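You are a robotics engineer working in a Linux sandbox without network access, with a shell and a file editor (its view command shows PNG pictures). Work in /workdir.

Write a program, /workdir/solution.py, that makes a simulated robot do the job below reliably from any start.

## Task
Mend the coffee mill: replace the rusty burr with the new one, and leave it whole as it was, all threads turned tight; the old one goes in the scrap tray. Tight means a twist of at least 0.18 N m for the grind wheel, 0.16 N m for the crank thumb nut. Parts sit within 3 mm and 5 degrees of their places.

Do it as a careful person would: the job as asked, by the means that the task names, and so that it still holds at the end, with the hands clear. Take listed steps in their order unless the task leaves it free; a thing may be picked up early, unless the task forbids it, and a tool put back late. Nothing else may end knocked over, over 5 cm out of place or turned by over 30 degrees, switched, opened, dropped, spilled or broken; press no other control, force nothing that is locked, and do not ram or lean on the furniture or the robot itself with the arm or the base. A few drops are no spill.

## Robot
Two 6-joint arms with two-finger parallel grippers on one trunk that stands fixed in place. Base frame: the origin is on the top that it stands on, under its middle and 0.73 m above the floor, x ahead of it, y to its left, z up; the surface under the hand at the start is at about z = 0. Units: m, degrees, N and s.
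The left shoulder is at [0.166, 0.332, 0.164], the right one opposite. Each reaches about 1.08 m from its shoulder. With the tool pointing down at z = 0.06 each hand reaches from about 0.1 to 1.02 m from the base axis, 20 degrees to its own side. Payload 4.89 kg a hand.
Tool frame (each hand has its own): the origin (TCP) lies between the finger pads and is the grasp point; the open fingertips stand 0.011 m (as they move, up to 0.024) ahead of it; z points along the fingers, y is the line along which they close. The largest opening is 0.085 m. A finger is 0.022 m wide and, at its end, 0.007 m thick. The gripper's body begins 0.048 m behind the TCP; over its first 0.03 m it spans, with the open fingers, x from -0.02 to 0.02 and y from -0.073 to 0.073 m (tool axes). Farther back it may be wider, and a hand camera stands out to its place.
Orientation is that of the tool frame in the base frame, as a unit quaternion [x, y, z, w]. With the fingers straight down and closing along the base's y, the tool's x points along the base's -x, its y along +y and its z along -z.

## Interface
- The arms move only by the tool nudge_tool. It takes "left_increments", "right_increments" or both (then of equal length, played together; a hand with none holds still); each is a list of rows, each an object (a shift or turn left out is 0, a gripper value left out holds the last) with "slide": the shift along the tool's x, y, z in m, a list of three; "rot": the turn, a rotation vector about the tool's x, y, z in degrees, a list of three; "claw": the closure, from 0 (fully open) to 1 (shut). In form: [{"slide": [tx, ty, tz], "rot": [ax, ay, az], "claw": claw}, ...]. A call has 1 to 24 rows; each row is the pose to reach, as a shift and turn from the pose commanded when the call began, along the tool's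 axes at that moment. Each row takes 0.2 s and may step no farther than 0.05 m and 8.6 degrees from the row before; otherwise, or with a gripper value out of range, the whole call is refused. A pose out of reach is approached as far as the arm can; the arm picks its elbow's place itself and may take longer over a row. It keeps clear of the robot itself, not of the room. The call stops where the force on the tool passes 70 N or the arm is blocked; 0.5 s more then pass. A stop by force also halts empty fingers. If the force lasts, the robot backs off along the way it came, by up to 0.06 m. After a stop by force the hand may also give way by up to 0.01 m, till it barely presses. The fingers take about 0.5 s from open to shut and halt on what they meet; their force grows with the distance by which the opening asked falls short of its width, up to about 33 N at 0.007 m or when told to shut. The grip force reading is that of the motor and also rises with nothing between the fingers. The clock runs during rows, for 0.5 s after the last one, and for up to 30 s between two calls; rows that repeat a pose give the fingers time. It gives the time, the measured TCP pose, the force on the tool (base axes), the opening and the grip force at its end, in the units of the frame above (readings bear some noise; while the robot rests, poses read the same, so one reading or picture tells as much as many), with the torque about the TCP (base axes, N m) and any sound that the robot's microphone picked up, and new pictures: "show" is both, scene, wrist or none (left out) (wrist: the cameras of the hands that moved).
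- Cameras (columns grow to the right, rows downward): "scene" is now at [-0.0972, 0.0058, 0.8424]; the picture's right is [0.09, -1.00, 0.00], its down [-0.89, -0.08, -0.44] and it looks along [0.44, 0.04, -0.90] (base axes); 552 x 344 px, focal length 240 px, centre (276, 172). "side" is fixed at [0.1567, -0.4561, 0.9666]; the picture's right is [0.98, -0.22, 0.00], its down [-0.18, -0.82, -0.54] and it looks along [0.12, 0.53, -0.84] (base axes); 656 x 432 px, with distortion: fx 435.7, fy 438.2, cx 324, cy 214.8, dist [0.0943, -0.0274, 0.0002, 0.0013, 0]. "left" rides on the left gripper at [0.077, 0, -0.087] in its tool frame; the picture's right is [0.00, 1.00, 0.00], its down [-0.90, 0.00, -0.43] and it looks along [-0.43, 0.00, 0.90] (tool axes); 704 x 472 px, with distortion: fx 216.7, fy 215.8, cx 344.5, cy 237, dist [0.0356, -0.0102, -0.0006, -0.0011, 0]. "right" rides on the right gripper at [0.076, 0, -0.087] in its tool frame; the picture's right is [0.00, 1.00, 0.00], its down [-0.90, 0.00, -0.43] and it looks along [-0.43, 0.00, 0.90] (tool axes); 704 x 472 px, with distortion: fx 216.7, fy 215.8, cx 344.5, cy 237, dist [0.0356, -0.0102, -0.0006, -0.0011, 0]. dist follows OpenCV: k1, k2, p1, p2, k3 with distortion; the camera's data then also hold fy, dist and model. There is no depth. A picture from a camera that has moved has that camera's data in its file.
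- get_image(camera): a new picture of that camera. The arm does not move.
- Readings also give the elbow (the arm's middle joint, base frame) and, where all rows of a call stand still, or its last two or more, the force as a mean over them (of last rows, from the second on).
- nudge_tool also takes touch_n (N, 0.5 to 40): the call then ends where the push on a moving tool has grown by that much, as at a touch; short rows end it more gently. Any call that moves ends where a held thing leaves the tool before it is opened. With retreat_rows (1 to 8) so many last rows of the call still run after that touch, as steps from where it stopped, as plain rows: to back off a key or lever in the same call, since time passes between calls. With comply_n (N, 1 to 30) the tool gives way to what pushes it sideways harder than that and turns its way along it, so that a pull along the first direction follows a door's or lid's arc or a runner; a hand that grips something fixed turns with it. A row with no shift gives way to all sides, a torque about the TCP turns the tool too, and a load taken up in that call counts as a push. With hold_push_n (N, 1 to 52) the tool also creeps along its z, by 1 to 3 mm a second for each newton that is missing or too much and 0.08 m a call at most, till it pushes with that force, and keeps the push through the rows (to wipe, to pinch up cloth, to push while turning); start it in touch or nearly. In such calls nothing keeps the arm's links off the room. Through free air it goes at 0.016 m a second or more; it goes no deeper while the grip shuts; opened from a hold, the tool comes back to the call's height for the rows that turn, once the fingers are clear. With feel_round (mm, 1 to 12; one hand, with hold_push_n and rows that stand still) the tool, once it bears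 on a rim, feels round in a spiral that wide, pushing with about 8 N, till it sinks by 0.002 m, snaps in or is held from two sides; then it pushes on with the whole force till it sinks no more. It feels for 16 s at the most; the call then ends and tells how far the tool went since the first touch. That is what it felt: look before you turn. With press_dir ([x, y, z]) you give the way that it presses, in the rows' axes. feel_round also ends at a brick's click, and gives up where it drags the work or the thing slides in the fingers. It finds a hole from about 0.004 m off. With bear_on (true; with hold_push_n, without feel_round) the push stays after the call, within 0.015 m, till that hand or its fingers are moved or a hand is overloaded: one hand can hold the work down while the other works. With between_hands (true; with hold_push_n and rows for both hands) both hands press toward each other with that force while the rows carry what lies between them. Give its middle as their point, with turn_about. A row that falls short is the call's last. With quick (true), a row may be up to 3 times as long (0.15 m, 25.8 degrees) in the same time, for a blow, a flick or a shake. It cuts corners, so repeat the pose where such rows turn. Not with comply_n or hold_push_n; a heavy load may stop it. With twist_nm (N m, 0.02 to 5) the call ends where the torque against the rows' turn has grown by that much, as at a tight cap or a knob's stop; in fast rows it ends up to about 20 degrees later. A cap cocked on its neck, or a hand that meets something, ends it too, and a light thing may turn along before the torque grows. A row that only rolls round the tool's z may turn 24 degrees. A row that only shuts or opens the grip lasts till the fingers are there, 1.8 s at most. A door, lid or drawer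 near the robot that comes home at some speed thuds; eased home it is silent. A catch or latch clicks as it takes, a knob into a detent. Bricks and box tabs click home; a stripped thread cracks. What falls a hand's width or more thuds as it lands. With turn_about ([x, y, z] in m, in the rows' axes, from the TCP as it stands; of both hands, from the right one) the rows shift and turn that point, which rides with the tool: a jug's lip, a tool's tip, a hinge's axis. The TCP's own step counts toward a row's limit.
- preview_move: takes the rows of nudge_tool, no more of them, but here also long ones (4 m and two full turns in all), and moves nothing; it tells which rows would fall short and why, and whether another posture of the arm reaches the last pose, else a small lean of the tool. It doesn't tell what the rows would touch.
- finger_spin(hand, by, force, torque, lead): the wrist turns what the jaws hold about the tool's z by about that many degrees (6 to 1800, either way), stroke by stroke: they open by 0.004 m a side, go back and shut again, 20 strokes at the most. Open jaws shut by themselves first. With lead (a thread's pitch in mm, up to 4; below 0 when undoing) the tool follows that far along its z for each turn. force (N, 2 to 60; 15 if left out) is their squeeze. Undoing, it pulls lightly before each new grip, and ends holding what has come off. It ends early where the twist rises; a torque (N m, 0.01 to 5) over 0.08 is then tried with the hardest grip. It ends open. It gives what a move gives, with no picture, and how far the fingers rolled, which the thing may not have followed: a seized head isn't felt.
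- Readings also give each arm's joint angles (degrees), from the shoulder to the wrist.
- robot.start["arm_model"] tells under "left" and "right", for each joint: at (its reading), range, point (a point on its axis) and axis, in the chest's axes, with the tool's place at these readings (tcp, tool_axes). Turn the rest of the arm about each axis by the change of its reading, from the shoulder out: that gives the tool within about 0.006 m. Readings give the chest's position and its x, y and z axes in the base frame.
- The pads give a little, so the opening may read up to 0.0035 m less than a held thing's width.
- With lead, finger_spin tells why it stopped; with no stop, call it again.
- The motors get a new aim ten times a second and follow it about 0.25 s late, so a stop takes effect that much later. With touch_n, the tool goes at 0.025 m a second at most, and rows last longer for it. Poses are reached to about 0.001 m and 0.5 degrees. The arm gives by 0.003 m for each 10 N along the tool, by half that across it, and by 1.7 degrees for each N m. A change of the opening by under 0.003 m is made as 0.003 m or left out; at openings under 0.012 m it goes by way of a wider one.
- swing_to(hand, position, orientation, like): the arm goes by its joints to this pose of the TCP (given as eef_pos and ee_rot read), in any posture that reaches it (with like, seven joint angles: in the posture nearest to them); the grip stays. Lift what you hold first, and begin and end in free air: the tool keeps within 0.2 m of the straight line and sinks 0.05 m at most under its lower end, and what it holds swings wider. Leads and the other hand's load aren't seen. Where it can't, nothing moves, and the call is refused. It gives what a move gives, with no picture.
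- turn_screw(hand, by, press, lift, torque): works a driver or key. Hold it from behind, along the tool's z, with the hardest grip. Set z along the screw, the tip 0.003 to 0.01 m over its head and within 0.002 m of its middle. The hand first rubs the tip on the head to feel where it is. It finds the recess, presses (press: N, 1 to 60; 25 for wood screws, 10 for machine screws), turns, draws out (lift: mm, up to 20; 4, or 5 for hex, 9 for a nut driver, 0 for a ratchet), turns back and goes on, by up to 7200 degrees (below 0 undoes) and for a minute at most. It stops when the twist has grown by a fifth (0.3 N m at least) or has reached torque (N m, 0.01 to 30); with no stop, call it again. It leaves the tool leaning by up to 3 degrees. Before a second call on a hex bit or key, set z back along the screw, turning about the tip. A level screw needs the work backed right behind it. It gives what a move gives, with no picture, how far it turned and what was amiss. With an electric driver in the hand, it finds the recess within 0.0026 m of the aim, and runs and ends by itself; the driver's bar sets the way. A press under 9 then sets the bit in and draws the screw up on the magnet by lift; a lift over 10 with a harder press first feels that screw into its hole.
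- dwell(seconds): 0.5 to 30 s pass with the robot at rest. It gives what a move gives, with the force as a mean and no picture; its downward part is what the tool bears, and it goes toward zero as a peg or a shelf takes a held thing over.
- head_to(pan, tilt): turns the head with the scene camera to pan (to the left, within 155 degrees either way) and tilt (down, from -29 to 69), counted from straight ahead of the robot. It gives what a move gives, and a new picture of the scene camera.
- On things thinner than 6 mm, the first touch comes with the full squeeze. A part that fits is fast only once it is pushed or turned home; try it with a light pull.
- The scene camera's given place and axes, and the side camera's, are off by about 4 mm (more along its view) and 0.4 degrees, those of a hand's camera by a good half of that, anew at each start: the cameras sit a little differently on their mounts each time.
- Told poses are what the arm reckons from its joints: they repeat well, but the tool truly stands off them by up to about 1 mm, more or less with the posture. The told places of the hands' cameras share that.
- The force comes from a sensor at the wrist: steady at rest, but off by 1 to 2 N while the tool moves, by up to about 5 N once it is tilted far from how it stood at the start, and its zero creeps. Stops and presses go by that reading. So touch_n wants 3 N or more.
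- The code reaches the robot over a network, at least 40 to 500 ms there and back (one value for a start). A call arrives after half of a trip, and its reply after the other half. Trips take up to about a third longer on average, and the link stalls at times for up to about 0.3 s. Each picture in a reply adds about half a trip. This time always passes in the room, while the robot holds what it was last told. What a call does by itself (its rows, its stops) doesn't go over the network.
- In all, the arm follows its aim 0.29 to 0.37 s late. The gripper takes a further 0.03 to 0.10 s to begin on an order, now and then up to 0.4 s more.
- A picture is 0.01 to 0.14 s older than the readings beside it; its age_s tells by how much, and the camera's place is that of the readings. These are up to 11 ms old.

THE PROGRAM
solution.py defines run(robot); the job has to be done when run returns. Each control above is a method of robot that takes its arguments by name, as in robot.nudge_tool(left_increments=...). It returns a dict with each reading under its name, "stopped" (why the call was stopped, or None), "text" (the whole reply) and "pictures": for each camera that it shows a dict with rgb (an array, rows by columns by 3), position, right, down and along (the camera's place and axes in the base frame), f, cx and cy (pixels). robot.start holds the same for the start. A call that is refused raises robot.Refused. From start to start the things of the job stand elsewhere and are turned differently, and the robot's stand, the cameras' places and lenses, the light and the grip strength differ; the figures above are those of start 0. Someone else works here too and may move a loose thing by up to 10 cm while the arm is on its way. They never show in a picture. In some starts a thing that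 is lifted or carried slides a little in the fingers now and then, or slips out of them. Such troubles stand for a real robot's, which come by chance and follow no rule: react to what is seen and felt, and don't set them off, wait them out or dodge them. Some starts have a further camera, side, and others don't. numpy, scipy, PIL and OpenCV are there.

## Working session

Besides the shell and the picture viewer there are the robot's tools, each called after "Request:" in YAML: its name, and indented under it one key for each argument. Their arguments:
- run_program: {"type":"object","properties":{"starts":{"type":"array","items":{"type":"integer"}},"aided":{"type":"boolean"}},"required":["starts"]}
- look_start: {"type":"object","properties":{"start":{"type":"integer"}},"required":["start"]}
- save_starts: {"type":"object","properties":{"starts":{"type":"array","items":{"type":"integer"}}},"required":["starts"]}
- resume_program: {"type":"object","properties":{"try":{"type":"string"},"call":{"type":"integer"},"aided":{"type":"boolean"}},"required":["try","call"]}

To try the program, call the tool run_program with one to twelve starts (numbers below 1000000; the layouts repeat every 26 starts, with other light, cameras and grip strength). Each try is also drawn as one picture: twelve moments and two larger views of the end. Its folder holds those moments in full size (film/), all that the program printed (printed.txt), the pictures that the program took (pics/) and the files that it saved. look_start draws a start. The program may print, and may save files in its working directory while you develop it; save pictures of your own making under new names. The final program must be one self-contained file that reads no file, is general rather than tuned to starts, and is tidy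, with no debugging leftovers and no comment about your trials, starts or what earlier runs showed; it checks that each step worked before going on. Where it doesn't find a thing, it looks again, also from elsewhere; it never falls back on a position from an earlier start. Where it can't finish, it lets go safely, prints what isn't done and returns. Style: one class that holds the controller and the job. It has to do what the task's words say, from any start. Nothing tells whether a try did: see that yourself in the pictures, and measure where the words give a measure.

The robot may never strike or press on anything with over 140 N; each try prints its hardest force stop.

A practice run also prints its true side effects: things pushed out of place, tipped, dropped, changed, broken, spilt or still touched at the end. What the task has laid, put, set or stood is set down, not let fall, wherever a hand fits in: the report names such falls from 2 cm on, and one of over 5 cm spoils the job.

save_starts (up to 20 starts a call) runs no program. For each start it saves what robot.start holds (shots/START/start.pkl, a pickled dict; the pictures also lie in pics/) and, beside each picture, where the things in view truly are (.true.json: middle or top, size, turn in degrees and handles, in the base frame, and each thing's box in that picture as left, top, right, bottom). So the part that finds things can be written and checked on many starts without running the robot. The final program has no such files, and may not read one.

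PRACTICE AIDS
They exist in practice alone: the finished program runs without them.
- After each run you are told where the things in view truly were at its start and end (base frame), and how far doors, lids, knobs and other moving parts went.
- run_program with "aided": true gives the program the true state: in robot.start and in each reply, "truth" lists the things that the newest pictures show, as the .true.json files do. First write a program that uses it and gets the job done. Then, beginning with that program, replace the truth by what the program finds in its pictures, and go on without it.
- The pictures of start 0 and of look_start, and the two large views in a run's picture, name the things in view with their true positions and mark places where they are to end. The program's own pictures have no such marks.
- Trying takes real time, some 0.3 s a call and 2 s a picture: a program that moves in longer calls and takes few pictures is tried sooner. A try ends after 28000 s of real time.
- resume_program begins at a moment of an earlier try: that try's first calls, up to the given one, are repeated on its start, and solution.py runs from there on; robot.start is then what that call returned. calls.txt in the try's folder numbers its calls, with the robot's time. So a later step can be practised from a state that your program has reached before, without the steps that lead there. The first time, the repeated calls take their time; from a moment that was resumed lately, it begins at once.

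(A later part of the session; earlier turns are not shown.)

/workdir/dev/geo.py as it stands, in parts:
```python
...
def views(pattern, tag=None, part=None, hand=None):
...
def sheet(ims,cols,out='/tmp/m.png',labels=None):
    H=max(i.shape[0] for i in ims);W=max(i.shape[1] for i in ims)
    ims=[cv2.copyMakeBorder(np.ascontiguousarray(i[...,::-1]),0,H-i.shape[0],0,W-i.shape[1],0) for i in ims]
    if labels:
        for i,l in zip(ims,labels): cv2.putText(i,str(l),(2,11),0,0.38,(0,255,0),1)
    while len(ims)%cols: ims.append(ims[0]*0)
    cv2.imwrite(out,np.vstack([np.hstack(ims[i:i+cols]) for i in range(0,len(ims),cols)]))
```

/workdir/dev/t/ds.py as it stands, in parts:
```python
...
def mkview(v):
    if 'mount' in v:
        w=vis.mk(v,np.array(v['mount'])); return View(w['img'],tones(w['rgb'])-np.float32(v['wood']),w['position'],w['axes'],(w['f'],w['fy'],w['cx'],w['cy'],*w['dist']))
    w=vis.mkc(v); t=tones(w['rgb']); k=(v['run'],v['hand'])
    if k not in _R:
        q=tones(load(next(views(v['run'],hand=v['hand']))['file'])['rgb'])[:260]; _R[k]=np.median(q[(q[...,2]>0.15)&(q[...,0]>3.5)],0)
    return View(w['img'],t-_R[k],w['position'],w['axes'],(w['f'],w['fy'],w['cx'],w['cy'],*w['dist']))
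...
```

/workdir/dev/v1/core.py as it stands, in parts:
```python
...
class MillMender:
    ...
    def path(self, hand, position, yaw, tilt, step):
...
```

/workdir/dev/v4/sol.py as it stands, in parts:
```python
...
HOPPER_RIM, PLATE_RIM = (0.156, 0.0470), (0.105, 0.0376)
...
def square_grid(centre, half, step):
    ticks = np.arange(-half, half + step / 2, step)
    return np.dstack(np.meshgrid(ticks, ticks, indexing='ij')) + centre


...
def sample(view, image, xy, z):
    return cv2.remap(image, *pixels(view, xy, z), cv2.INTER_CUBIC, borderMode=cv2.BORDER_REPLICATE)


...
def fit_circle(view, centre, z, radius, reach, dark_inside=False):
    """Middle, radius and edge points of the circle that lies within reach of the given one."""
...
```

```bash
cd /workdir; cat dev/v4/aid.py dev/v4/drop.py dev/ed.py dev/t/ds.py dev/t/fi.py
```

```text
import json, sys, time, traceback
TN = {'thumb nut': 'crank thumb nut', 'crank': 'mill crank', 'collar': 'lock collar', 'wheel': 'grind wheel', 'hopper': 'mill hopper',
      'rusty burr': 'rusty burr', 'new burr': 'new burr'}
SKIP = ('nudge', 'move', 'rise', 'call', 'look', 'look_from', 'look_from_any', '<listcomp>', '<lambda>', '<genexpr>', 'mend', 'run', 'wrapped', 'probe')


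def callers():
    fr = sys._getframe(1); names = []; part = ''
    while fr and fr.f_code.co_name != 'run':
        if fr.f_code.co_name not in SKIP and fr.f_code.co_name not in names[-1:]: names.append(fr.f_code.co_name)
        if not part and isinstance(fr.f_locals.get('name'), str) and fr.f_locals.get('name') in TN: part = fr.f_locals['name']
        fr = fr.f_back
    return names, part


class Spy:
    def __init__(self, robot):
        self._r = robot; self.n = 0; self.start = robot.start; self.Refused = robot.Refused; self.log = open('calls.log', 'w'); self.last = None; self.t = 0; self.cpu = time.process_time(); self.odd = 0
    def __getattr__(self, k):
        f = getattr(self._r, k)
        def call(**kw):
            cpu = time.process_time() - self.cpu
            if cpu > 2: self.log.write('# cpu %.1f %s\n' % (cpu, callers()))
            r = f(**kw); self.n += 1; self.last = r
            if k in ('nudge_tool', 'swing_to'):
                h = kw.get('hand') or ('right' if 'right_increments' in kw else 'left')
                names, part = callers(); g = lambda v: ' '.join('%g' % x for x in v); self.t = r['time']
                extra = [l for l in r['text'].split('\n') if not l.startswith(('time:', 'left_', 'right_', 'chest', 'head pan', 'stops so far', 'hardest press')) and 'joints allow' not in l]
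                self.log.write('%d t%.0f %s %s %s [%s] F[%s] M[%s] w%.1f j %.0f %.0f %.0f %s\n' % (self.n, r['time'], part, '<'.join(names[:3]), h[0], g(r[h + '_eef_pos']), g(r[h + '_force']), g(r[h + '_moment']), r[h + '_width'] * 1000, *[r[h + '_joint angles'][i] for i in (0, 1, 6)], ' | '.join(extra)[:200]))
                self.log.flush()
                odd = [l for l in extra if 'by as much as was asked' not in l and 'torque grew' not in l and 'heard: thud' not in l and 'left the tool' not in l]
                if odd and self.odd < 12:
                    self.odd += 1
                    print('!', self.n, part, '<'.join(names[:3]), ' | '.join(odd).replace('approached as far as the arm can', '')[:130])
            if k == 'preview_move' and 'fall short' in r['text']:
                self.log.write('%d preview %s %s\n' % (self.n, callers()[0][2:4], ' | '.join(l for l in r['text'].split('\n') if not l.startswith(('time:', 'left_', 'right_', 'chest', 'head pan', 'stops so far', 'hardest press')))[:400]))
            self.cpu = time.process_time()
            return r
        return call


def tilt_of(place):
    return math.degrees(math.acos(np.clip(place.axes[2, 2], -1, 1)))


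class Watched(MillMender):
    PROBE = True
    def __init__(self, robot):
        super().__init__(robot); self.T = {}; self.out = open('views.jsonl', 'w'); self.held = set(); self.ref = None; self.fresh = set()
    def note(self, s, show=False):
        self.robot.log.write('# %s\n' % s); self.robot.log.flush()
        if show: print(self.robot.n, s)
    def hub(self, name):
        t = self.T[TN[name]]
        return np.array(t['centre'][:2]) - (0.05 * along(t['yaw']) if name == 'crank' else 0)
    def look(self, hand, tag=None):
        view = super().look(hand); truth = self.robot.last.get('truth', []); names, part = callers()
        loads = [TN.get(n.name) for n in self.load.values() if n]
        self.held |= set(loads)
        for t in truth:
            c = t.get('centre', t.get('top')); o = self.T.get(t['name'])
            if o and t['name'] not in self.held and distance(c[:2], o.get('centre', o.get('top'))[:2]) > 0.008 and 'drawer' not in t['name']:
                self.note('MOVED %s %s %s -> %s %s tilt %s' % (t['name'], o.get('centre', o.get('top')), o.get('yaw'), c, t.get('yaw'), t.get('tilt')), True)
            self.T[t['name']] = t
            if t['name'] not in loads: self.held.discard(t['name'])
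        self.out.write(json.dumps({'n': self.robot.n, 'hand': hand, 'tag': tag or [n for n in names if n not in ('look_down', 'view_mill')][0], 'part': part, 'load': self.load[hand] and self.load[hand].name, 'pos': list(self.state[hand + '_eef_pos']), 'rot': list(self.state[hand + '_ee_rot']),
                                   'width': self.state[hand + '_width'], 'mount': self.mounting[hand].tolist(), 'wood': self.wood[hand].tolist(), 'truth': truth}) + '\n'); self.out.flush()
        return view
    def probe(self, hand, tag):
        if not self.PROBE or not self.load[hand] or not self.T or not self.load[hand].proper: return
        name = self.load[hand].name
        self.look(hand, tag); t = self.T[TN[name]]; p, R = self.measured(hand)
        local = R.T @ (np.r_[self.hub(name), t['centre'][2]] - p) * 1000; yaw = wrap(t['yaw'] - self.pose(hand)[3])
        if tag == 'gripped': self.ref = local, t['tilt'], yaw
        slid = abs(local - self.ref[0]).max() > 1.8 or abs(t['tilt'] - self.ref[1]) > 2.5 or abs(wrap(yaw - self.ref[2])) > 3
        self.note('%s %s %s inhand %s (was %s) tilt %s dyaw %.0f' % ('SLID' if slid else '', name, tag, local.round(1), self.ref[0].round(1), t['tilt'], wrap(yaw - self.ref[2])), slid)
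        if slid: self.ref = local, t['tilt'], yaw
    def take(self, hand, name, place, grasp):
        ok = super().take(hand, name, place, grasp)
        if not grasp.proper: self.note('pinch %s %s w%.0f -> %s' % (name, (grasp.pose * [1000, 1000, 1000, 1, 1, 1]).round().astype(int), grasp.width * 1000, ok), True)
        if name == 'mill': self.note('mill %s %s %s; true %s' % (placed(0.2015 * UP, place).round(3), round(tilt_of(place)), SHARES, self.T.get('crank thumb nut')), True)
        if ok: self.held |= set(TN.values()) | {'coffee mill body'} if name == 'mill' else {TN[name]}; self.probe(hand, 'gripped')
        elif grasp.proper: self.note('no grip on %s' % name, True)
        return ok
    def holds(self, hand):
        load = self.load[hand]; ok = super().holds(hand)
        if load and not ok: self.note('LOST %s at %s in %s' % (load.name, self.pose(hand)[:3].round(3), callers()[0][1:3]), True)
        return ok
    def lift_off(self, hand):
        self.probe(hand, 'gripped'); return super().lift_off(hand)
    def slide_on(self, hand):
        self.probe(hand, 'hover'); n = self.robot.n; part = PARTS[self.load[hand].name]; ok = super().slide_on(hand)
        self.note('slide_on %s calls %d bottom %.4f' % (ok, self.robot.n - n, self.bottom(hand) - part.seat - 6 * part.pitch if self.load[hand] else 0), not ok); return ok
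    def screw_on(self, hand):
        part = PARTS[self.load[hand].name]; ok = super().screw_on(hand)
        self.note('screw_on %s Mz %.2f bottom %.4f' % (ok, self.state[hand + '_moment'][2], self.bottom(hand) - part.seat if self.load[hand] else 0), not ok); return ok
    def set_down(self, hand, pose):
        load = self.load[hand]
        self.note('set_down %s %s tilt %.0f' % (load.name, (pose * [1000, 1000, 1000, 1, 1, 1]).round().astype(int), tilt_of(self.carried(hand, pose))), not load.proper)
        return super().set_down(hand, pose)
    def travel(self, hand, goal, opening=None):
        width = max(opening or 0, self.state[hand + '_width']); poses = self.route(hand, goal, width); things = self.obstacles()
        g = [self.clearance(hand, p, things, width) for p in poses]
        if min(g) < 0.005 or self.load[hand]: self.note('route z %s gaps %s' % ((poses[:, 2] * 100).round().astype(int), (np.array(g) * 1000).round().astype(int)))
        return super().travel(hand, goal, opening)
    def calibrate(self, hand):
        super().calibrate(hand); self.note('mount %s' % (self.mounting[hand] * 1000).round(1))
    def survey(self):
        ok = super().survey(); self.note('survey %s %s' % (ok, self.mill), not ok)
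        cv2.imwrite('room.png', np.clip(np.hstack([self.bare_room[::-1, ::-1], self.table_room[::-1, ::-1]]) * 1500, 0, 255).astype(np.uint8))
        return ok
    def measure_mill(self, hand):
        super().measure_mill(hand); b = self.T.get('coffee mill body')
        if not b: return
        top = None
        for n in ('rusty burr', 'new burr') + STACK:
            if TN[n] in self.T and 0.1 < self.T[TN[n]]['foot_top_z'][0] < 0.205 and distance(self.hub(n), b['centre'][:2]) < 0.006: top = n
        e = (self.mill - b['centre'][:2]) * 1000; d = wrap(self.mill_yaw - b['yaw'])
        self.note('mill err %s yaw %.1f top %s / %s' % (e.round(1), d, self.top, top), abs(e).max() > 2 or abs(d) > 4 or top != self.top)
    def tip_up(self, hand, name):
        ok = super().tip_up(hand, name); self.note('tip_up %s' % ok, True); return ok
    def inspect(self, hand, name, xy, floors, *a):
        place = super().inspect(hand, name, xy, floors, *a); floor = floors[0]
        self.note('inspect %s %s %.3f share %s -> %s' % (name, xy.round(3), floor, ' '.join(SHARES), place and centre_of(name, place).round(3))); SHARES.clear()
        return place
    def find(self, hand, name):
        n = self.robot.n; place = super().find(hand, name)
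        if self.T:
            t = self.T.get(TN[name])
            if not place:
                self.note('NOT FOUND %s (true %s) calls %d' % (name, t and (t['centre'], t['tilt']), self.robot.n - n), True); return place
            up = is_upright(place)
            e = (place.origin[:2] - self.hub(name) if up else centre_of(name, place) - t['centre'][:2]) * 1000
            d = wrap(bearing(place.axes[:, 0]) - t['yaw'], PARTS[name].period) if PARTS[name].period and up else 0
            self.note('found %s at %s err %s yaw %.1f floor %.3f/%.3f tilt %.0f/%s calls %d' % (name, centre_of(name, place).round(3), e.round(1), d, floor_of(name, place), t['foot_top_z'][0], tilt_of(place), t['tilt'], self.robot.n - n),
                      abs(e).max() > 2 or abs(d) > 3 or t['tilt'] > 5 or not up or abs(floor_of(name, place) - t['foot_top_z'][0]) > 0.002 or self.robot.n - n > 25)
        return place


SHARES = []
_best_place, _colour_share = best_place, colour_share
def best_place(*a):
    place, share = _best_place(*a); SHARES.append('%.2f/%.0f' % (share[0] / share[1], tilt_of(place))); return place, share
def colour_share(*a):
    share = _colour_share(*a); SHARES.append('c%.2f' % share); return share


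def run(robot):
    try:
        Watched(Spy(robot)).mend()
    except Exception:
        print(traceback.format_exc()[-700:])


class Dropper(Watched):
    PROBE = False
    CHANCE = {'thumb nut': 0.3, 'crank': 0.3, 'collar': 0.3, 'wheel': 0.3, 'hopper': 0.3, 'rusty burr': 0.3, 'new burr': 0.5}
    def __init__(self, robot):
        super().__init__(robot); self.rng = np.random.default_rng(int(abs(self.state['right_eef_pos'][0]) * 1e5 + self.state['left_eef_pos'][1] * 1e4 + SEED) % 9973); self.dropped = {}
    def travel(self, hand, goal, opening=None):
        load = self.load[hand]
        if load and self.holds(hand) and self.dropped.get(load.name, 0) < 1 and self.rng.random() < self.CHANCE[load.name]:
            self.dropped[load.name] = self.dropped.get(load.name, 0) + 1
            poses = self.route(hand, goal, self.state[hand + '_width']); fine = [poses[0]]
            for p in poses[1:]:
                fine += list(np.linspace(fine[-1], p, 2 + int(distance(p[:3], fine[-1][:3]) / 0.036))[1:])
            poses = fine; k = self.rng.integers(1, max(2, len(poses) - 1))
            if self.rng.random() < NEARBY: k = self.rng.integers(0, 2) + (len(poses) - 3) * (distance(goal[:2], self.mill) < 0.05); k = max(k, 1)
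            self.move(hand, poses[0])
            if k > 6: self.move(hand, *poses[1:k - 3], step=0.046)
            rows = self.rows(hand, poses[k - 3 if k > 6 else 1:k + 2]); rows[-min(2, len(rows))]['claw'] = 1 - (load.width + 0.025) / FULL_OPENING
            self.nudge(hand, rows); self.jaws(hand, 0)
            return False
        return super().travel(hand, goal, opening)

SEED, NEARBY = 1, 0.4
def run(robot):
    try:
        Dropper(Spy(robot)).mend()
    except Exception:
        print(traceback.format_exc()[-700:])
class Ed:
    def __init__(self,p): self.p=p; self.s=open(p).read()
    def rep(self,a,b,n=1):
        assert self.s.count(a)>=1,a
        if n: assert self.s.count(a)==n,(self.s.count(a),a)
        self.s=self.s.replace(a,b)
    def between(self,a,b,new):
        assert self.s.count(a)==1,(self.s.count(a),a)
        i=self.s.index(a); j=self.s.index(b,i); self.s=self.s[:i]+new+self.s[j:]
    def save(self): open(self.p,'w').write(self.s)
import sys; sys.path.insert(0,'/workdir/dev'); sys.path.insert(0,'/workdir/dev/v4')
import glob, pickle, json, os
import geo, vis
from geo import views, sheet, TN, load
from vis import hub
from collections import defaultdict
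from col import tones
from sol import *
np.set_printoptions(suppress=True,precision=2,linewidth=170)
_R={}
def mkview(v):
    if 'mount' in v:
        w=vis.mk(v,np.array(v['mount'])); return View(w['img'],tones(w['rgb'])-np.float32(v['wood']),w['position'],w['axes'],(w['f'],w['fy'],w['cx'],w['cy'],*w['dist']))
    w=vis.mkc(v); t=tones(w['rgb']); k=(v['run'],v['hand'])
    if k not in _R:
        q=tones(load(next(views(v['run'],hand=v['hand']))['file'])['rgb'])[:260]; _R[k]=np.median(q[(q[...,2]>0.15)&(q[...,0]>3.5)],0)
    return View(w['img'],t-_R[k],w['position'],w['axes'],(w['f'],w['fy'],w['cx'],w['cy'],*w['dist']))
def true_top(T):
    c=np.array(T['coffee mill body']['centre'][:2]); top=None
    for n in ('rusty burr','new burr')+STACK:
        t=T.get(TN[n])
        if t and t['foot_top_z'][0]>0.1 and t['foot_top_z'][0]<0.205 and distance(hub({'T':T},n),c)<0.006: top=n
    return top
import sys,time; sys.path.insert(0,'/workdir/dev/t')
from ds import *
import sol
def groups(pat):
    g=[]; T={}
    for v in views(pat):
        T.update(v['T']); 
        if v['tag']=='inspect' and (not g or (g[0]['part']==v['part'] and len(g)<3 and v['n']-g[-1]['n']<=6 and abs(np.subtract(v['rot'],g[0]['rot'])).max()<0.02 and distance(v['pos'][:2],g[0]['pos'][:2])<0.11)): g.append(v); v['T']=dict(T); continue
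        if g: yield g
        g=[v] if v['tag']=='inspect' else []; v['T']=dict(T)
    if g: yield g
def tilt(p): return math.degrees(math.acos(np.clip(p.axes[2,2],-1,1)))
def draw(w,name,p):
    im=np.clip(w.rgb,0,255).astype(np.uint8); c0=placed(MESHES[name].middle,p); c,r=pixels(w,c0[None,:2],c0[2]); h=int(max(25,1.4*217*MESHES[name].size/(w.origin[2]-c0[2]))); k=220/(2*h)
    M=np.array([[k,0,110-k*c[0]],[0,k,110-k*r[0]]]); im=cv2.warpAffine(im,M,(220,220),flags=cv2.INTER_CUBIC)
    S=Sight(w.origin,None,np.zeros(2),1.0,c0[2]); cells,_=contour(S,name,p); c,r=pixels(w,cells,c0[2])
    for a,b in zip(c,r): cv2.circle(im,(int(k*a+M[0,2]),int(k*b+M[1,2])),1,(0,255,255),-1)
    return im
if __name__=='__main__':
  ims=[];lab=[]
  for pat in sys.argv[2:]:
    for g in groups(pat):
        name=g[0]['part']; t=g[0]['T'].get(TN[name]); ws=[mkview(v) for v in g]; xy=ws[0].origin[:2]
        if not t or len(g)<2 or distance(xy,t['centre'][:2])>0.07: continue
        high=t['centre'][2]>0.09
        if sys.argv[1]=='odd' and not high and (t['tilt']<3 or name=='hopper' and t['tilt']<70): continue
        if sys.argv[1]=='high' and not high: continue
        t0=time.time(); none=np.zeros((0,4)); b=g[0]['T']['coffee mill body']['centre']
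        if high: fits=[best_place(ws,name,xy,0.08,f,np.array([[*b[:2],0.015*(name!='hopper'),1]]),np.zeros(3)) for f in (0.102,0.12,0.14,0.158,0.175)]
        else: fits=[best_place(ws,name,np.array(t['centre'][:2])+0.004,0.035,0.004*(0.003<t['foot_top_z'][0]<0.005),none,np.zeros(3))]
        p,(seen,length)=max(fits,key=lambda f:merit(*f[1]))
        c=placed(MESHES[name].middle,p); col=np.median([colour_share(w,name,p) for w in ws])
        print(g[0]['run'][-8:],g[0]['n'],name,'err',((c-t['centre'])*1000).round(1),'tilt %.0f/%s'%(tilt(p),t['tilt']),'share %.2f col %.2f'%(seen/length,col),'%.1fs'%(time.time()-t0),['%.2f'%merit(*f[1]) for f in fits] if high else '')
        ims.append(draw(ws[0],name,p)); lab.append(g[0]['n'])
  sheet(ims[:24],6,'/tmp/a.png',lab)
```

```bash
cd /workdir; ls runs/036_start142; cat runs/036_start142/printed.txt; grep -n "set_down thumb nut" -B3 -A14 runs/036_start142/calls.log | cut -c1-260 | head -60; cat dev/geo.py | head -60
```

```text
calls.log
calls.txt
film
film.png
pics
printed.txt
room.png
solution.py
views.jsonl
67 LOST thumb nut at [ 0.184 -0.07   0.251] in ['set_down', 'lay_aside']
! 88 thumb nut travel<set_down<lay_aside stopped in row 2 (right hand): the arm was blocked (hand on something outside); the commanded pose is now the measured one
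Stopped because the way is blocked for the thumb nut. Not done: take the thumb nut off; take the crank off; take the collar off; take the wheel off; take the hopper off; put the rusty burr in the scrap tray; measure the bare mill; put the new burr on; put the hopper on; put the wheel on; put the collar on; put the crank on; put the thumb nut on.
55-61 t128 thumb nut roll<unscrew<take_off r [0.1756 -0.0849 0.2254] F[0.2 0 -0.9] M[0 0.03 -0.01] w23.2 j 49 -21 -166 
56-62 t129 thumb nut unscrew<take_off<remove r [0.1753 -0.0848 0.2314] F[-0.1 -0.7 -1.1] M[0.1 -0.01 -0.01] w23.2 j 49 -21 -166 
57-63 t130 thumb nut lower<lift_off<take_off r [0.1754 -0.0847 0.2376] F[0.7 0.1 -1.3] M[-0.03 0.1 -0.01] w23.2 j 49 -21 -166 
58:# set_down thumb nut [280  70  46  51   0   0] tilt 0
59-65 t132 thumb nut travel<set_down<lay_aside r [0.1753 -0.085 0.2573] F[0.4 0 -1.9] M[-0.01 0.06 -0.02] w23.2 j 49 -22 -166 
60-66 t134 thumb nut travel<set_down<lay_aside r [0.1838 -0.0704 0.2512] F[0 -0.1 0.1] M[0.01 -0.02 0.01] w48.4 j 49 -19 -151 
61-67 t135 thumb nut jaws<travel<set_down r [0.1838 -0.0704 0.2512] F[-0.3 -0.3 -0.4] M[0.03 -0.05 0.01] w0.0 j 49 -19 -151 
62-# LOST thumb nut at [ 0.184 -0.07   0.251] in ['set_down', 'lay_aside']
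63-68 t139 thumb nut travel<view_mill<measure_mill r [0.2005 -0.0116 0.2598] F[0.3 -0.7 -0.6] M[0.1 0.04 -0.01] w59.9 j 53 -10 -18 
64-# mill err [1.2 0.5] yaw 0.0 top thumb nut / thumb nut
65-70 t143 thumb nut travel<take<take_off r [0.1763 -0.0844 0.2425] F[0 0.5 -0.6] M[-0.07 0.02 -0.01] w38.0 j 49 -22 76 
66-71 t144 thumb nut travel<take<take_off r [0.1759 -0.0845 0.2408] F[-0.2 0.8 -0.2] M[-0.12 -0.02 0] w38.0 j 49 -22 76 
67-72 t146 thumb nut take<take_off<remove r [0.177 -0.0842 0.2193] F[0.1 0.1 0] M[-0.03 0.02 0.01] w38.0 j 48 -21 75 
68-73 t148 thumb nut jaws<take<take_off r [0.1768 -0.0846 0.2191] F[1.2 -0.6 0.7] M[0.02 0.24 -0.03] w23.2 j 48 -21 76 
69-74 t152 thumb nut roll<unscrew<take_off r [0.1756 -0.085 0.2187] F[-4 -1.1 0.7] M[-0.01 -0.05 0.02] w23.2 j 49 -21 166 
70-75 t155 thumb nut roll<unscrew<take_off r [0.1758 -0.0847 0.2195] F[-3 0.2 -0.6] M[-0.08 0 0] w23.2 j 49 -20 -166 
71-76 t157 thumb nut unscrew<take_off<remove r [0.1762 -0.0846 0.2225] F[-0.2 -0.6 -1.1] M[0.08 -0.02 -0.01] w23.2 j 49 -21 -166 stopped in row 4 (right hand): the force on the tool changed by as much as was asked; the commanded pose now lies on the row's line
72-77 t158 thumb nut unscrew<take_off<remove r [0.176 -0.0848 0.2201] F[-0.7 -0.2 -0.2] M[-0.01 0.07 0.01] w23.2 j 49 -21 -166 
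--
76-81 t169 thumb nut roll<unscrew<take_off r [0.1763 -0.0848 0.2213] F[0.9 0 -0.4] M[-0.01 0.12 -0.02] w23.2 j 49 -21 -166 
77-82 t170 thumb nut unscrew<take_off<remove r [0.1766 -0.0844 0.2268] F[0.4 0.1 -1.3] M[-0.02 0.05 -0.02] w23.2 j 49 -21 -166 
78-83 t172 thumb nut lower<lift_off<take_off r [0.1763 -0.0845 0.2383] F[1 -0.1 -1.7] M[0.02 0.15 -0.02] w23.2 j 49 -22 -166 
79:# set_down thumb nut [280  70  46  51   0   0] tilt 0
80-# route z [26 26 25 25 25 25 23 21 21 21 21 19 17 15 13 11 11 11 11 11 11 11  7] gaps [25 25 18 20 24 29 23 25 27 29 34 24 28 28 28 26 23 22 21 22 25 29 23]
81-85 t174 thumb nut travel<set_down<lay_aside r [0.1764 -0.0848 0.2579] F[1.2 -0.7 -0.7] M[0.1 0.17 -0.02] w23.2 j 49 -22 -166 
82-86 t179 thumb nut travel<set_down<lay_aside r [0.2761 0.0628 0.1118] F[-1.1 -4.4 0.1] M[0.39 -0.13 0.05] w23.2 j 51 12 -8 
83-87 t180 thumb nut travel<set_down<lay_aside r [0.2835 0.068 0.0875] F[7 -11.1 37.2] M[-1.7 2.17 1] w23.2 j 50 17 -2 
84-88 t182 thumb nut travel<set_down<lay_aside r [0.3094 0.0931 0.088] F[3.3 -2.2 8.9] M[-0.46 0.67 0.24] w23.2 j 50 20 -4 stopped in row 2 (right hand): the arm was blocked (hand on something outside); the commanded pose is now the measured one
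85-89 t183  withdraw r [0.3108 0.0954 0.0885] F[-1.6 -0.2 4.1] M[-0.33 0.01 -0.02] w23.2 j 50 20 -4 stopped in row 3 (right hand): the force on the tool changed by as much as was asked; the commanded pose now lies on the row's line, as far along as the tool go
86-90 t184  jaws<let_go<withdraw r [0.3099 0.0952 0.0895] F[-1.6 -0.8 2.8] M[-0.17 -0.01 -0.04] w36.0 j 50 20 -3 
87-91 t186  let_go<withdraw r [0.31 0.0941 0.1169] F[-0.4 -0.7 -1.4] M[0.15 -0.03 -0.09] w36.0 j 50 17 -4 
88-92 t188  withdraw r [0.3097 0.0924 0.3198] F[-0.1 -0.4 -0.7] M[0.06 -0.01 -0.01] w36.0 j 50 8 -4 
import numpy as np, cv2, pickle, json
def project(pic, P):
    P=np.asarray(P,float); d=P-np.array(pic['position'])
    z=d@np.array(pic['along']); zz=np.maximum(z,1e-3)
    x=d@np.array(pic['right'])/zz; y=d@np.array(pic['down'])/zz
    k1,k2,p1,p2,k3=pic.get('dist') or [0]*5
    r2=x*x+y*y; r2=np.minimum(r2,4.5); g=1+r2*(k1+r2*(k2+r2*k3))
    u=x*g+2*p1*x*y+p2*(r2+2*x*x); v=y*g+p1*(r2+2*y*y)+2*p2*x*y
    u=pic['cx']+pic['f']*u; v=pic['cy']+pic.get('fy',pic['f'])*v
    return np.where(z>1e-3,u,-1e4),np.where(z>1e-3,v,-1e4)
def ortho(pic,x0,x1,y0,y1,z,res):
    xs=np.arange(x1,x0,-res); ys=np.arange(y1,y0,-res)
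    X,Y=np.meshgrid(xs,ys,indexing='ij')
    u,v=project(pic,np.stack([X,Y,np.full_like(X,z)],-1))
    return cv2.remap(pic['rgb'],u.astype(np.float32),v.astype(np.float32),cv2.INTER_LINEAR)
def load(f):
    p=json.load(open(f[:-4]+'.json')); p['rgb']=cv2.imread(f)[...,::-1].copy(); return p
import glob, os
def views(pattern, tag=None, part=None, hand=None):
    for d in sorted(glob.glob('/workdir/runs/'+pattern)):
        if not os.path.exists(d+'/views.jsonl'): continue
        fs=sorted((f for f in glob.glob(d+'/pics/*.png') if f.endswith(('_left.png','_right.png')) and not os.path.basename(f).startswith('000')),key=lambda f:int(os.path.basename(f).split('_')[0]))
        for l,f in zip(open(d+'/views.jsonl'),fs):
            v=json.loads(l); assert v['hand'] in f
            if tag and not any(v['tag']==t or (t.endswith('*') and v['tag'].startswith(t[:-1])) for t in tag.split('|')): continue
            if part is not None and v['part'] not in part.split('|'): continue
            if hand and v['hand']!=hand: continue
            v['file']=f; v['run']=d.split('/')[-1]; v['T']={t['name']:t for t in v.get('truth',[])}
            yield v
TN = {'thumb nut': 'crank thumb nut', 'crank': 'mill crank', 'collar': 'lock collar', 'wheel': 'grind wheel', 'hopper': 'mill hopper','rusty burr': 'rusty burr', 'new burr': 'new burr'}
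def patch(pic,xy,z,half,res): return ortho(pic,xy[0]-half,xy[0]+half,xy[1]-half,xy[1]+half,z,res)
def sheet(ims,cols,out='/tmp/m.png',labels=None):
    H=max(i.shape[0] for i in ims);W=max(i.shape[1] for i in ims)
    ims=[cv2.copyMakeBorder(np.ascontiguousarray(i[...,::-1]),0,H-i.shape[0],0,W-i.shape[1],0) for i in ims]
    if labels:
        for i,l in zip(ims,labels): cv2.putText(i,str(l),(2,11),0,0.38,(0,255,0),1)
    while len(ims)%cols: ims.append(ims[0]*0)
    cv2.imwrite(out,np.vstack([np.hstack(ims[i:i+cols]) for i in range(0,len(ims),cols)]))
```

```bash
cd /workdir; cat runs/036_start144/printed.txt; grep -n "calibrate\|view_mill" runs/036_start144/calls.log | cut -c1-220 | tail -60; grep -n "swing_left" runs/036_start144/calls.log | cut -c1-220
```

```text
67 LOST thumb nut at [0.244 0.047 0.071] in ['set_down', 'lay_aside']
98 LOST crank at [0.319 0.153 0.232] in ['set_down', 'lay_aside']
115 found crank at [ 0.372 -0.014] err [ 0.8 -0.3] yaw 0.0 floor 0.000/-0.008 tilt 75/75 calls 13
Stopped because the left camera cannot be calibrated on the mill. Not done: put the rusty burr in the scrap tray; measure the bare mill; put the new burr on; put the hopper on; put the wheel on; put the collar on; put the crank on; put the thumb nut on.
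8:10 t17  travel<view_mill<calibrate r [0.3328 0.1336 0.3197] F[0.2 0.2 0.7] M[-0.03 0.02 0.01] w60.3 j 51 15 97 
9:11 t19  travel<view_mill<calibrate r [0.3331 0.1329 0.2602] F[-0.5 0 1] M[-0.01 -0.09 0.02] w60.3 j 51 16 97 
10:13 t20  travel<calibrate<prepare r [0.3327 0.1327 0.3195] F[-0.1 0.3 0.4] M[-0.05 -0.01 0] w60.3 j 51 15 97 
11:14 t21  travel<calibrate<prepare r [0.3333 0.136 0.3296] F[0.1 0.2 0.3] M[-0.02 0 0] w60.3 j 51 15 97 
12:16 t23  travel<calibrate<prepare r [0.313 0.1574 0.3199] F[-0.1 0.2 -0.1] M[-0.06 -0.01 0.06] w60.3 j 42 12 88 
13:17 t24  travel<calibrate<prepare r [0.3131 0.1577 0.2599] F[-0.8 0.1 0.5] M[-0.07 -0.11 0.02] w60.3 j 42 14 88 
14:19 t26  travel<calibrate<prepare r [0.3129 0.1574 0.3204] F[0.2 0.1 -0.5] M[-0.03 0.08 0.06] w60.3 j 42 12 88 
15:20 t31  travel<calibrate<prepare r [0.2803 0.1914 0.3202] F[-0.2 0.6 0.7] M[-0.09 -0.03 0] w60.3 j 58 20 -16 
16:21 t32  travel<calibrate<prepare r [0.2799 0.1912 0.2599] F[0.2 0.5 1.1] M[-0.07 0.03 0.01] w60.3 j 58 20 -16 
17:23 t33  travel<calibrate<prepare r [0.28 0.1911 0.3201] F[-0.3 0.6 -0.1] M[-0.09 -0.04 -0.01] w60.3 j 58 20 -16 
18:24 t38  travel<calibrate<prepare r [0.2798 0.1912 0.3194] F[0.2 0.6 0.5] M[-0.09 0.03 0] w60.3 j 58 20 -136 
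19:25 t39  travel<calibrate<prepare r [0.2799 0.1915 0.2597] F[-1.2 1.2 0.6] M[-0.17 -0.17 0.02] w60.3 j 58 20 -136 
21:27 t40  travel<view_mill<measure_mill r [0.28 0.1915 0.3202] F[-1.1 1.4 0.1] M[-0.19 -0.15 0] w60.3 j 58 20 -136 
22:28 t45  travel<view_mill<measure_mill r [0.3152 0.1572 0.3202] F[-0.4 0.1 1.2] M[-0.02 -0.05 0] w60.3 j 54 17 13 
23:29 t48  travel<view_mill<measure_mill r [0.3334 0.1355 0.3202] F[0.1 -0.2 -0.2] M[0.02 0.03 0.01] w60.3 j 51 16 98 
24:30 t50  travel<view_mill<measure_mill r [0.3337 0.1359 0.2594] F[0.5 0.5 1.4] M[-0.07 0.08 0.02] w60.3 j 51 16 97 
63:68 t130 thumb nut travel<view_mill<measure_mill r [0.244 0.0476 0.0818] F[-0.2 -0.1 -0.1] M[0.01 -0.04 0] w0.0 j 53 12 -41 
64:69 t135 thumb nut travel<view_mill<measure_mill r [0.3348 0.1356 0.2597] F[-0.5 -0.5 1.2] M[0.06 -0.08 0.02] w59.5 j 51 16 98 
74:85 t146 thumb nut travel<view_mill<measure_mill r [0.2327 -0.038 0.1151] F[-0.4 0.1 -0.7] M[-0.02 -0.05 -0.01] w59.5 j 47 -2 108 
75:86 t149 thumb nut travel<view_mill<measure_mill r [0.3344 0.1351 0.2791] F[0.2 0.5 0.3] M[-0.08 0.04 0.01] w59.5 j 51 16 97 
76:87 t150 thumb nut travel<view_mill<measure_mill r [0.3345 0.1349 0.26] F[0.2 0.2 0.5] M[-0.03 0.03 0.02] w59.5 j 51 16 97 
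89:99 t169 crank travel<view_mill<measure_mill r [0.3189 0.152 0.2535] F[-0.7 1.1 0.5] M[-0.15 -0.1 0] w0.0 j 53 17 -63 
90:100 t174 crank travel<view_mill<measure_mill r [0.3334 0.1356 0.2599] F[-0.2 1 1.3] M[-0.14 -0.01 0] w60.1 j 51 16 90 
91:101 t175 crank travel<view_mill<measure_mill r [0.3347 0.135 0.2602] F[-0.6 0.1 0.7] M[-0.01 -0.07 0] w60.1 j 51 16 97 
100:# cpu 7.3 (['travel', 'view_mill', 'measure_mill', 'gather', 'remove'], 'crank')
101:116 t194 crank travel<view_mill<measure_mill r [0.4606 0.0007 0.1282] F[-0.7 0.4 0.5] M[-0.06 -0.1 -0.01] w60.1 j 33 18 -20 
102:117 t197 crank travel<view_mill<measure_mill r [0.3336 0.1357 0.26] F[-0.4 0.6 0.4] M[-0.07 -0.06 0] w60.1 j 51 16 98 
117:131 t221 collar travel<view_mill<measure_mill r [0.22 -0.0095 0.0717] F[-0.4 0.8 -0.8] M[-0.11 -0.05 0] w35.9 j 51 5 -0 
118:132 t224 collar travel<view_mill<measure_mill r [0.334 0.1351 0.26] F[0.1 0.6 1] M[-0.1 0 0] w60.1 j 51 16 97 
162:173 t318 wheel travel<view_mill<measure_mill r [0.2899 -0.0596 0.0724] F[0.4 1 0.8] M[-0.15 0.06 -0.01] w46.0 j 39 3 -0 
163:174 t322 wheel travel<view_mill<measure_mill r [0.3343 0.1342 0.2599] F[0.3 0.2 1.4] M[-0.03 0.05 0] w60.1 j 51 16 97 
180:190 t356 hopper travel<view_mill<measure_mill r [0.3698 -0.1898 0.1167] F[0.2 0.2 -0.3] M[-0.04 0.03 0] w35.6 j 16 -8 0 
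181:191 t359 hopper travel<view_mill<measure_mill r [0.3328 0.1336 0.2609] F[-0.2 0.4 1] M[-0.05 -0.01 0] w59.5 j 51 16 97 
190:202 t376 rusty burr travel<view_mill<calibrate l [0.3678 0.4467 0.2047] F[-1.5 0.1 -2.1] M[-0.03 -0.02 0] w60.3 j -23 -7 -16 
191:203 t379 rusty burr travel<view_mill<calibrate l [0.3336 0.1335 0.2597] F[0.1 -0.3 0.6] M[0.03 0.01 -0.02] w60.3 j 27 -15 -20 
192:205 t380 rusty burr travel<calibrate<scrap_rusty_burr l [0.3338 0.1338 0.2825] F[0.2 -0.3 0] M[0.04 0.04 -0.02] w60.3 j 26 -16 -20 
193:206 t381 rusty burr travel<calibrate<scrap_rusty_burr l [0.329 0.129 0.3292] F[0.1 -0.4 0.2] M[0.06 0.03 -0.02] w60.3 j 28 -16 -20 
194:208 t383 rusty burr travel<calibrate<scrap_rusty_burr l [0.3085 0.1515 0.2738] F[0.5 -1.7 1] M[0.16 0.02 -0.06] w60.3 j 31 -1 -14 
195:209 t384 rusty burr travel<calibrate<scrap_rusty_burr l [0.3087 0.1513 0.2599] F[0.4 -1.9 0.4] M[0.2 0.05 -0.07] w60.3 j 31 -1 -14 
196:211 t389 rusty burr travel<calibrate<scrap_rusty_burr l [0.2765 0.1856 0.2602] F[0.9 -0.4 0.3] M[0.06 0.12 -0.02] w60.3 j 22 -28 -145 
197:213 t394 rusty burr travel<calibrate<scrap_rusty_burr l [0.2764 0.1859 0.2592] F[0.3 -1 0.2] M[0.16 0.06 -0.01] w60.3 j 22 -28 8 
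198:214 t398 rusty burr travel<calibrate<scrap_rusty_burr l [0.2765 0.1859 0.2596] F[0.1 -0.6 0.5] M[0.08 0.02 -0.02] w60.3 j 22 -28 95 
199:216 t402 rusty burr travel<view_mill<calibrate l [0.329 0.1288 0.2598] F[-0.2 -0.2 0.1] M[0.02 -0.02 -0.01] w60.3 j 28 -15 -20 
200:218 t403 rusty burr travel<calibrate<scrap_rusty_burr l [0.3288 0.1288 0.2831] F[0.2 -0.6 -0.2] M[0.1 0.02 -0.03] w60.3 j 28 -16 -20 
201:219 t405 rusty burr travel<calibrate<scrap_rusty_burr l [0.3286 0.129 0.3297] F[0 -0.9 0] M[0.11 0 -0.02] w60.3 j 28 -16 -20 
202:221 t406 rusty burr travel<calibrate<scrap_rusty_burr l [0.3076 0.1507 0.2746] F[0.6 -1.8 0.2] M[0.19 0.07 -0.07] w60.3 j 31 -1 -14 
203:222 t407 rusty burr travel<calibrate<scrap_rusty_burr l [0.3075 0.1507 0.2604] F[-0.2 -1.6 0.7] M[0.15 -0.05 -0.09] w60.3 j 31 -1 -14 
204:224 t413 rusty burr travel<calibrate<scrap_rusty_burr l [0.2758 0.1857 0.2596] F[0.8 -0.4 0.7] M[0.07 0.12 -0.02] w60.3 j 23 -28 -145 
205:226 t418 rusty burr travel<calibrate<scrap_rusty_burr l [0.2758 0.1857 0.2596] F[0.3 -0.5 0.3] M[0.09 0.04 -0.02] w60.3 j 22 -28 8 
206:227 t421 rusty burr travel<calibrate<scrap_rusty_burr l [0.276 0.1857 0.2604] F[0.1 -0.5 0.2] M[0.08 0.03 -0.03] w60.3 j 22 -28 95 
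207:229 t426 rusty burr travel<view_mill<calibrate l [0.3283 0.129 0.2601] F[-0.5 -0.3 0.1] M[0.05 -0.06 -0.02] w60.3 j 28 -15 -20 
208:231 t427 rusty burr travel<calibrate<scrap_rusty_burr l [0.3281 0.1294 0.2832] F[0.2 -0.8 0.1] M[0.13 0.04 -0.04] w60.3 j 27 -16 -20 
209:232 t428 rusty burr travel<calibrate<scrap_rusty_burr l [0.3277 0.1293 0.3298] F[0.1 -0.6 0.2] M[0.09 0.02 -0.03] w60.3 j 27 -16 -20 
210:234 t430 rusty burr travel<calibrate<scrap_rusty_burr l [0.3086 0.1513 0.2739] F[0.3 -1.6 0.4] M[0.16 0.04 -0.06] w60.3 j 31 -1 -14 
211:235 t431 rusty burr travel<calibrate<scrap_rusty_burr l [0.3083 0.1512 0.2599] F[0.6 -1.7 0.2] M[0.18 0.07 -0.06] w60.3 j 31 -1 -14 
212:237 t436 rusty burr travel<calibrate<scrap_rusty_burr l [0.2761 0.1855 0.2595] F[0.2 -0.4 -0.1] M[0.07 0.04 -0.03] w60.3 j 22 -28 -145 
213:239 t441 rusty burr travel<calibrate<scrap_rusty_burr l [0.2763 0.1857 0.2598] F[0 -0.9 0.2] M[0.12 0 -0.02] w60.3 j 23 -28 8 
214:240 t444 rusty burr travel<calibrate<scrap_rusty_burr l [0.2763 0.1857 0.2594] F[0.4 -0.8 0.2] M[0.12 0.08 -0.01] w60.3 j 23 -28 96 
1:1 t2  swing_left<prepare l [0.4525 0.5757 0.4202] F[-0.5 -0.5 0.1] M[0.06 -0.07 0] w85.3 j -40 -11 -0 
2:2 t4  swing_left<prepare l [-0.0251 0.8331 0.4197] F[0.6 -0.3 0] M[0.04 0.09 0] w85.3 j -120 -11 -0 
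185:195 t367 rusty burr swing_left<scrap_rusty_burr l [0.3756 0.6999 0.4202] F[0 -0.3 0.7] M[0.03 0 -0.02] w85.3 j -60 -11 0 
186:196 t369 rusty burr swing_left<scrap_rusty_burr l [0.4597 0.2865 0.42] F[0.1 -0.2 -0.1] M[0.02 0.03 -0.02] w85.3 j 0 -11 0 
```

```bash
cd /workdir; cat > dev/t/c1.py <<'E'
import sys; sys.path.insert(0,'/workdir/dev/t')
from ds import *
vs=[v for v in views('036_start144',hand='left') if v['tag']=='calibrate']
ims=[]
for v in vs[:7]:
    w=mkview(v); b=v['T'].get('coffee mill body'); c=np.array(b['centre'][:2])
    print(v['n'],c,v['T'].get('rusty burr',{}).get('centre'))
    g=square_grid(c,0.06,0.0005); ims.append(np.clip(sample(w,w.rgb,g,0.105),0,255).astype(np.uint8))
    xy,r,p=fit_circle(w,c,*PLATE_RIM,0.005,True); print(((xy-c)*1000).round(1),r,len(p))
    for q in p: cv2.circle(ims[-1],tuple(np.rint((q-g[0,0])/0.0005).astype(int)[::-1].tolist()),1,(0,255,0),-1)
sheet(ims,4,'/tmp/a.png')
E
python dev/t/c1.py; ls runs/036_start142/film; tail -3 runs/036_start142/calls.txt | cut -c1-300
```

```text
204 [0.28 0.19] [0.28, 0.19, 0.119]
[-3.6 -4.3] 0.037411794084419935 90
207 [0.28 0.19] [0.28, 0.19, 0.119]
[-0.1  0.2] 0.037570815965365094 21
210 [0.28 0.19] [0.28, 0.19, 0.119]
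[-4.4 -3.3] 0.03734515246022483 89
212 [0.28 0.19] [0.28, 0.19, 0.119]
[-0.3  2.9] 0.03470371197843974 34
215 [0.28 0.19] [0.28, 0.19, 0.119]
[3.3 0.2] 0.0345751602230075 38
217 [0.28 0.19] [0.28, 0.19, 0.119]
[0.2 0.8] 0.03786670907291035 31
220 [0.28 0.19] [0.28, 0.19, 0.119]
[-4.4 -4.6] 0.03722647582694553 90
00_0s.png
01_12s.png
02_32s.png
03_46s.png
04_63s.png
05_73s.png
06_88s.png
07_98s.png
08_122s.png
09_139s.png
10_169s.png
11_188s.png
90 184.5 s nudge_tool
91 185.7 s nudge_tool
92 187.7 s nudge_tool
```

View /tmp/a.png

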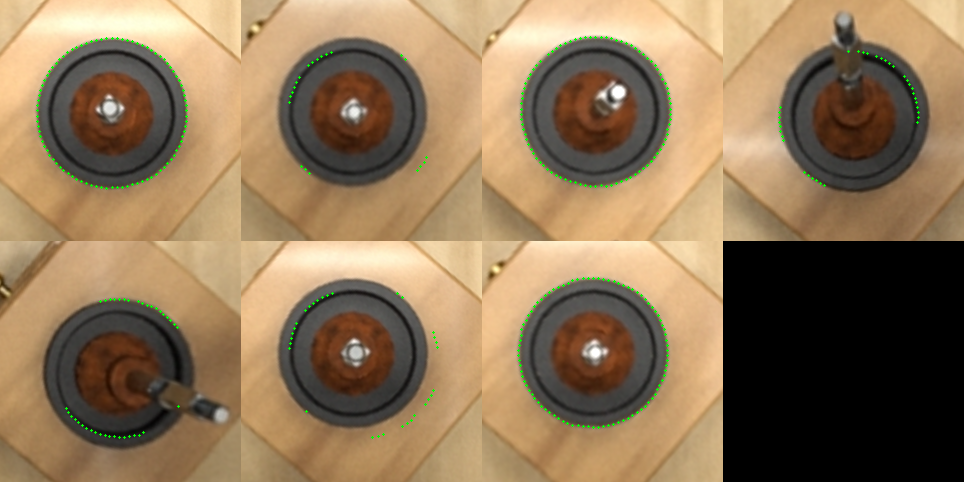

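View /workdir/runs/036_start142/film.png

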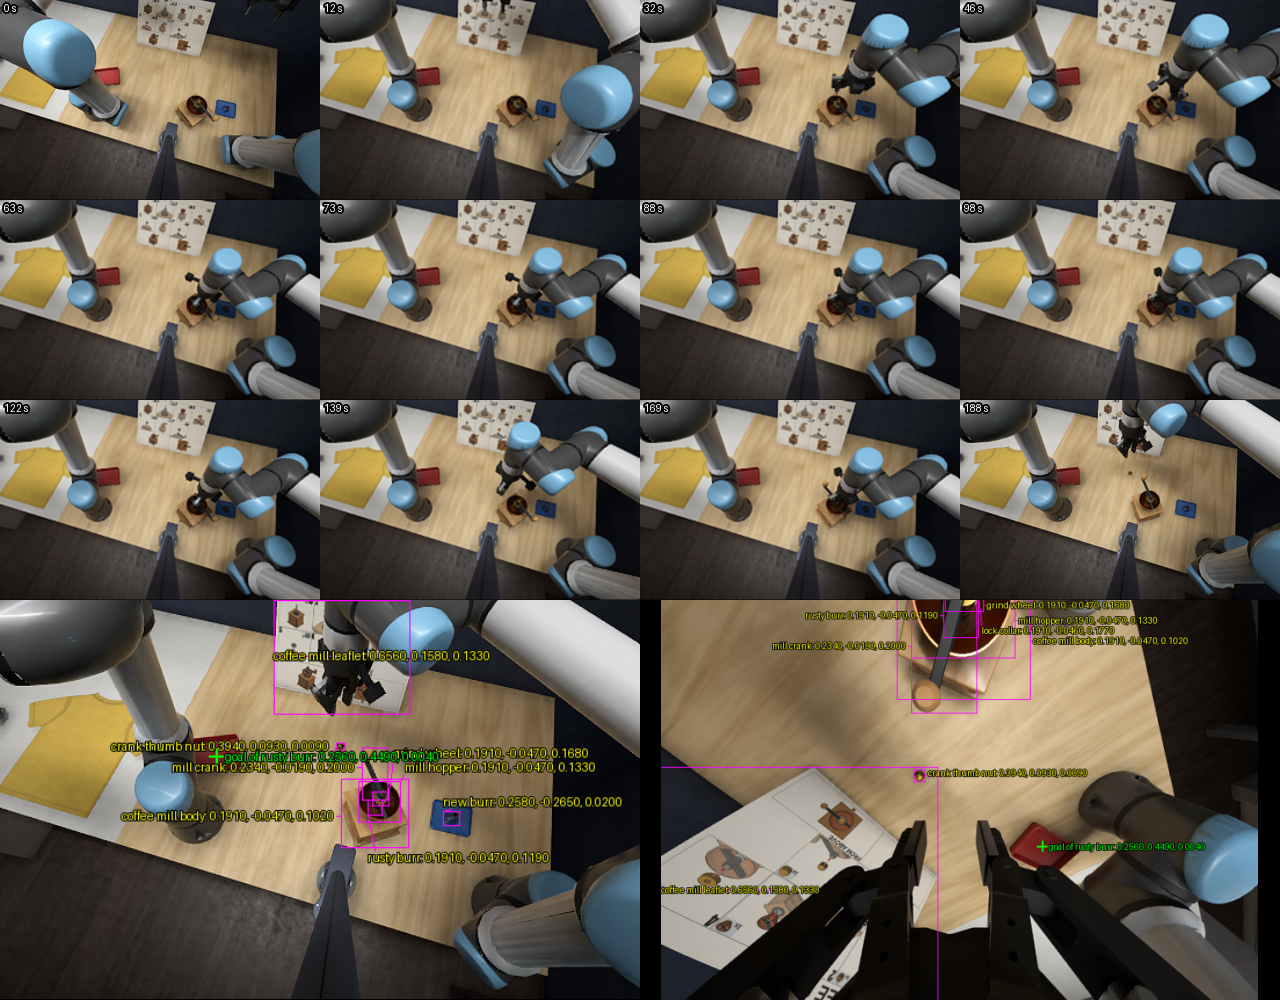

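```bash
cd /workdir; python - <<'E'
import cv2,numpy as np
ims=[cv2.imread('runs/036_start142/film/'+f) for f in ('09_139s.png','10_169s.png','11_188s.png')]
print(ims[0].shape)
H,W=ims[0].shape[:2]
cv2.imwrite('/tmp/a.png',np.hstack([cv2.resize(i[int(H*.3):int(H*.75),int(W*.45):int(W*.8)],None,fx=2.2,fy=2.2) for i in ims]))
E
sed -n 64,80p runs/036_start142/calls.log | cut -c1-150; python - <<'E'
import json
for l in open('/workdir/runs/036_start142/views.jsonl'):
    v=json.loads(l)
    print(v['n'],v['tag'],[(t['name'],t['centre'],t['yaw']) for t in v['truth'] if t['name'] in('coffee mill body','mill crank')])
E
```

```text
(400, 640, 3)
# mill err [1.2 0.5] yaw 0.0 top thumb nut / thumb nut
70 t143 thumb nut travel<take<take_off r [0.1763 -0.0844 0.2425] F[0 0.5 -0.6] M[-0.07 0.02 -0.01] w38.0 j 49 -22 76 
71 t144 thumb nut travel<take<take_off r [0.1759 -0.0845 0.2408] F[-0.2 0.8 -0.2] M[-0.12 -0.02 0] w38.0 j 49 -22 76 
72 t146 thumb nut take<take_off<remove r [0.177 -0.0842 0.2193] F[0.1 0.1 0] M[-0.03 0.02 0.01] w38.0 j 48 -21 75 
73 t148 thumb nut jaws<take<take_off r [0.1768 -0.0846 0.2191] F[1.2 -0.6 0.7] M[0.02 0.24 -0.03] w23.2 j 48 -21 76 
74 t152 thumb nut roll<unscrew<take_off r [0.1756 -0.085 0.2187] F[-4 -1.1 0.7] M[-0.01 -0.05 0.02] w23.2 j 49 -21 166 
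75 t155 thumb nut roll<unscrew<take_off r [0.1758 -0.0847 0.2195] F[-3 0.2 -0.6] M[-0.08 0 0] w23.2 j 49 -20 -166 
76 t157 thumb nut unscrew<take_off<remove r [0.1762 -0.0846 0.2225] F[-0.2 -0.6 -1.1] M[0.08 -0.02 -0.01] w23.2 j 49 -21 -166 stopped in row 4 (right 
77 t158 thumb nut unscrew<take_off<remove r [0.176 -0.0848 0.2201] F[-0.7 -0.2 -0.2] M[-0.01 0.07 0.01] w23.2 j 49 -21 -166 
78 t159 thumb nut jaws<unscrew<take_off r [0.1769 -0.0846 0.22] F[0.3 0.4 0] M[-0.06 0.05 0] w34.7 j 48 -21 -166 
79 t163 thumb nut roll<unscrew<take_off r [0.1768 -0.0848 0.2196] F[0.1 -0.8 -0.6] M[0.12 0.01 0] w34.7 j 49 -21 166 
80 t165 thumb nut jaws<unscrew<take_off r [0.1764 -0.0843 0.2195] F[-1.4 0.5 -0.3] M[0.17 0.08 0.02] w23.2 j 49 -21 166 
81 t169 thumb nut roll<unscrew<take_off r [0.1763 -0.0848 0.2213] F[0.9 0 -0.4] M[-0.01 0.12 -0.02] w23.2 j 49 -21 -166 
82 t170 thumb nut unscrew<take_off<remove r [0.1766 -0.0844 0.2268] F[0.4 0.1 -1.3] M[-0.02 0.05 -0.02] w23.2 j 49 -21 -166 
83 t172 thumb nut lower<lift_off<take_off r [0.1763 -0.0845 0.2383] F[1 -0.1 -1.7] M[0.02 0.15 -0.02] w23.2 j 49 -22 -166 
# set_down thumb nut [280  70  46  51   0   0] tilt 0
# route z [26 26 25 25 25 25 23 21 21 21 21 19 17 15 13 11 11 11 11 11 11 11  7] gaps [25 25 18 20 24 29 23 25 27 29 34 24 28 28 28 26 23 22 21 22 25 
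5 survey [('coffee mill body', [0.175, -0.085, 0.102], -128.0), ('mill crank', [0.145, -0.124, 0.203], -128.0)]
7 survey [('coffee mill body', [0.175, -0.085, 0.102], -128.0), ('mill crank', [0.145, -0.124, 0.203], -128.0)]
9 survey [('coffee mill body', [0.175, -0.085, 0.102], -128.0), ('mill crank', [0.145, -0.124, 0.203], -128.0)]
12 calibrate [('coffee mill body', [0.175, -0.085, 0.102], -128.0), ('mill crank', [0.145, -0.124, 0.203], -128.0)]
15 calibrate [('coffee mill body', [0.175, -0.085, 0.102], -128.0), ('mill crank', [0.145, -0.124, 0.203], -128.0)]
18 calibrate [('coffee mill body', [0.175, -0.085, 0.102], -128.0), ('mill crank', [0.145, -0.124, 0.203], -128.0)]
22 calibrate [('coffee mill body', [0.175, -0.085, 0.102], -128.0), ('mill crank', [0.145, -0.124, 0.203], -128.0)]
27 calibrate [('coffee mill body', [0.175, -0.085, 0.102], -128.0), ('mill crank', [0.145, -0.124, 0.203], -128.0)]
31 measure_mill [('coffee mill body', [0.175, -0.085, 0.102], -128.0), ('mill crank', [0.145, -0.124, 0.203], -128.0)]
69 measure_mill [('coffee mill body', [0.175, -0.085, 0.102], -128.0), ('mill crank', [0.144, -0.125, 0.2], -128.0)]
```

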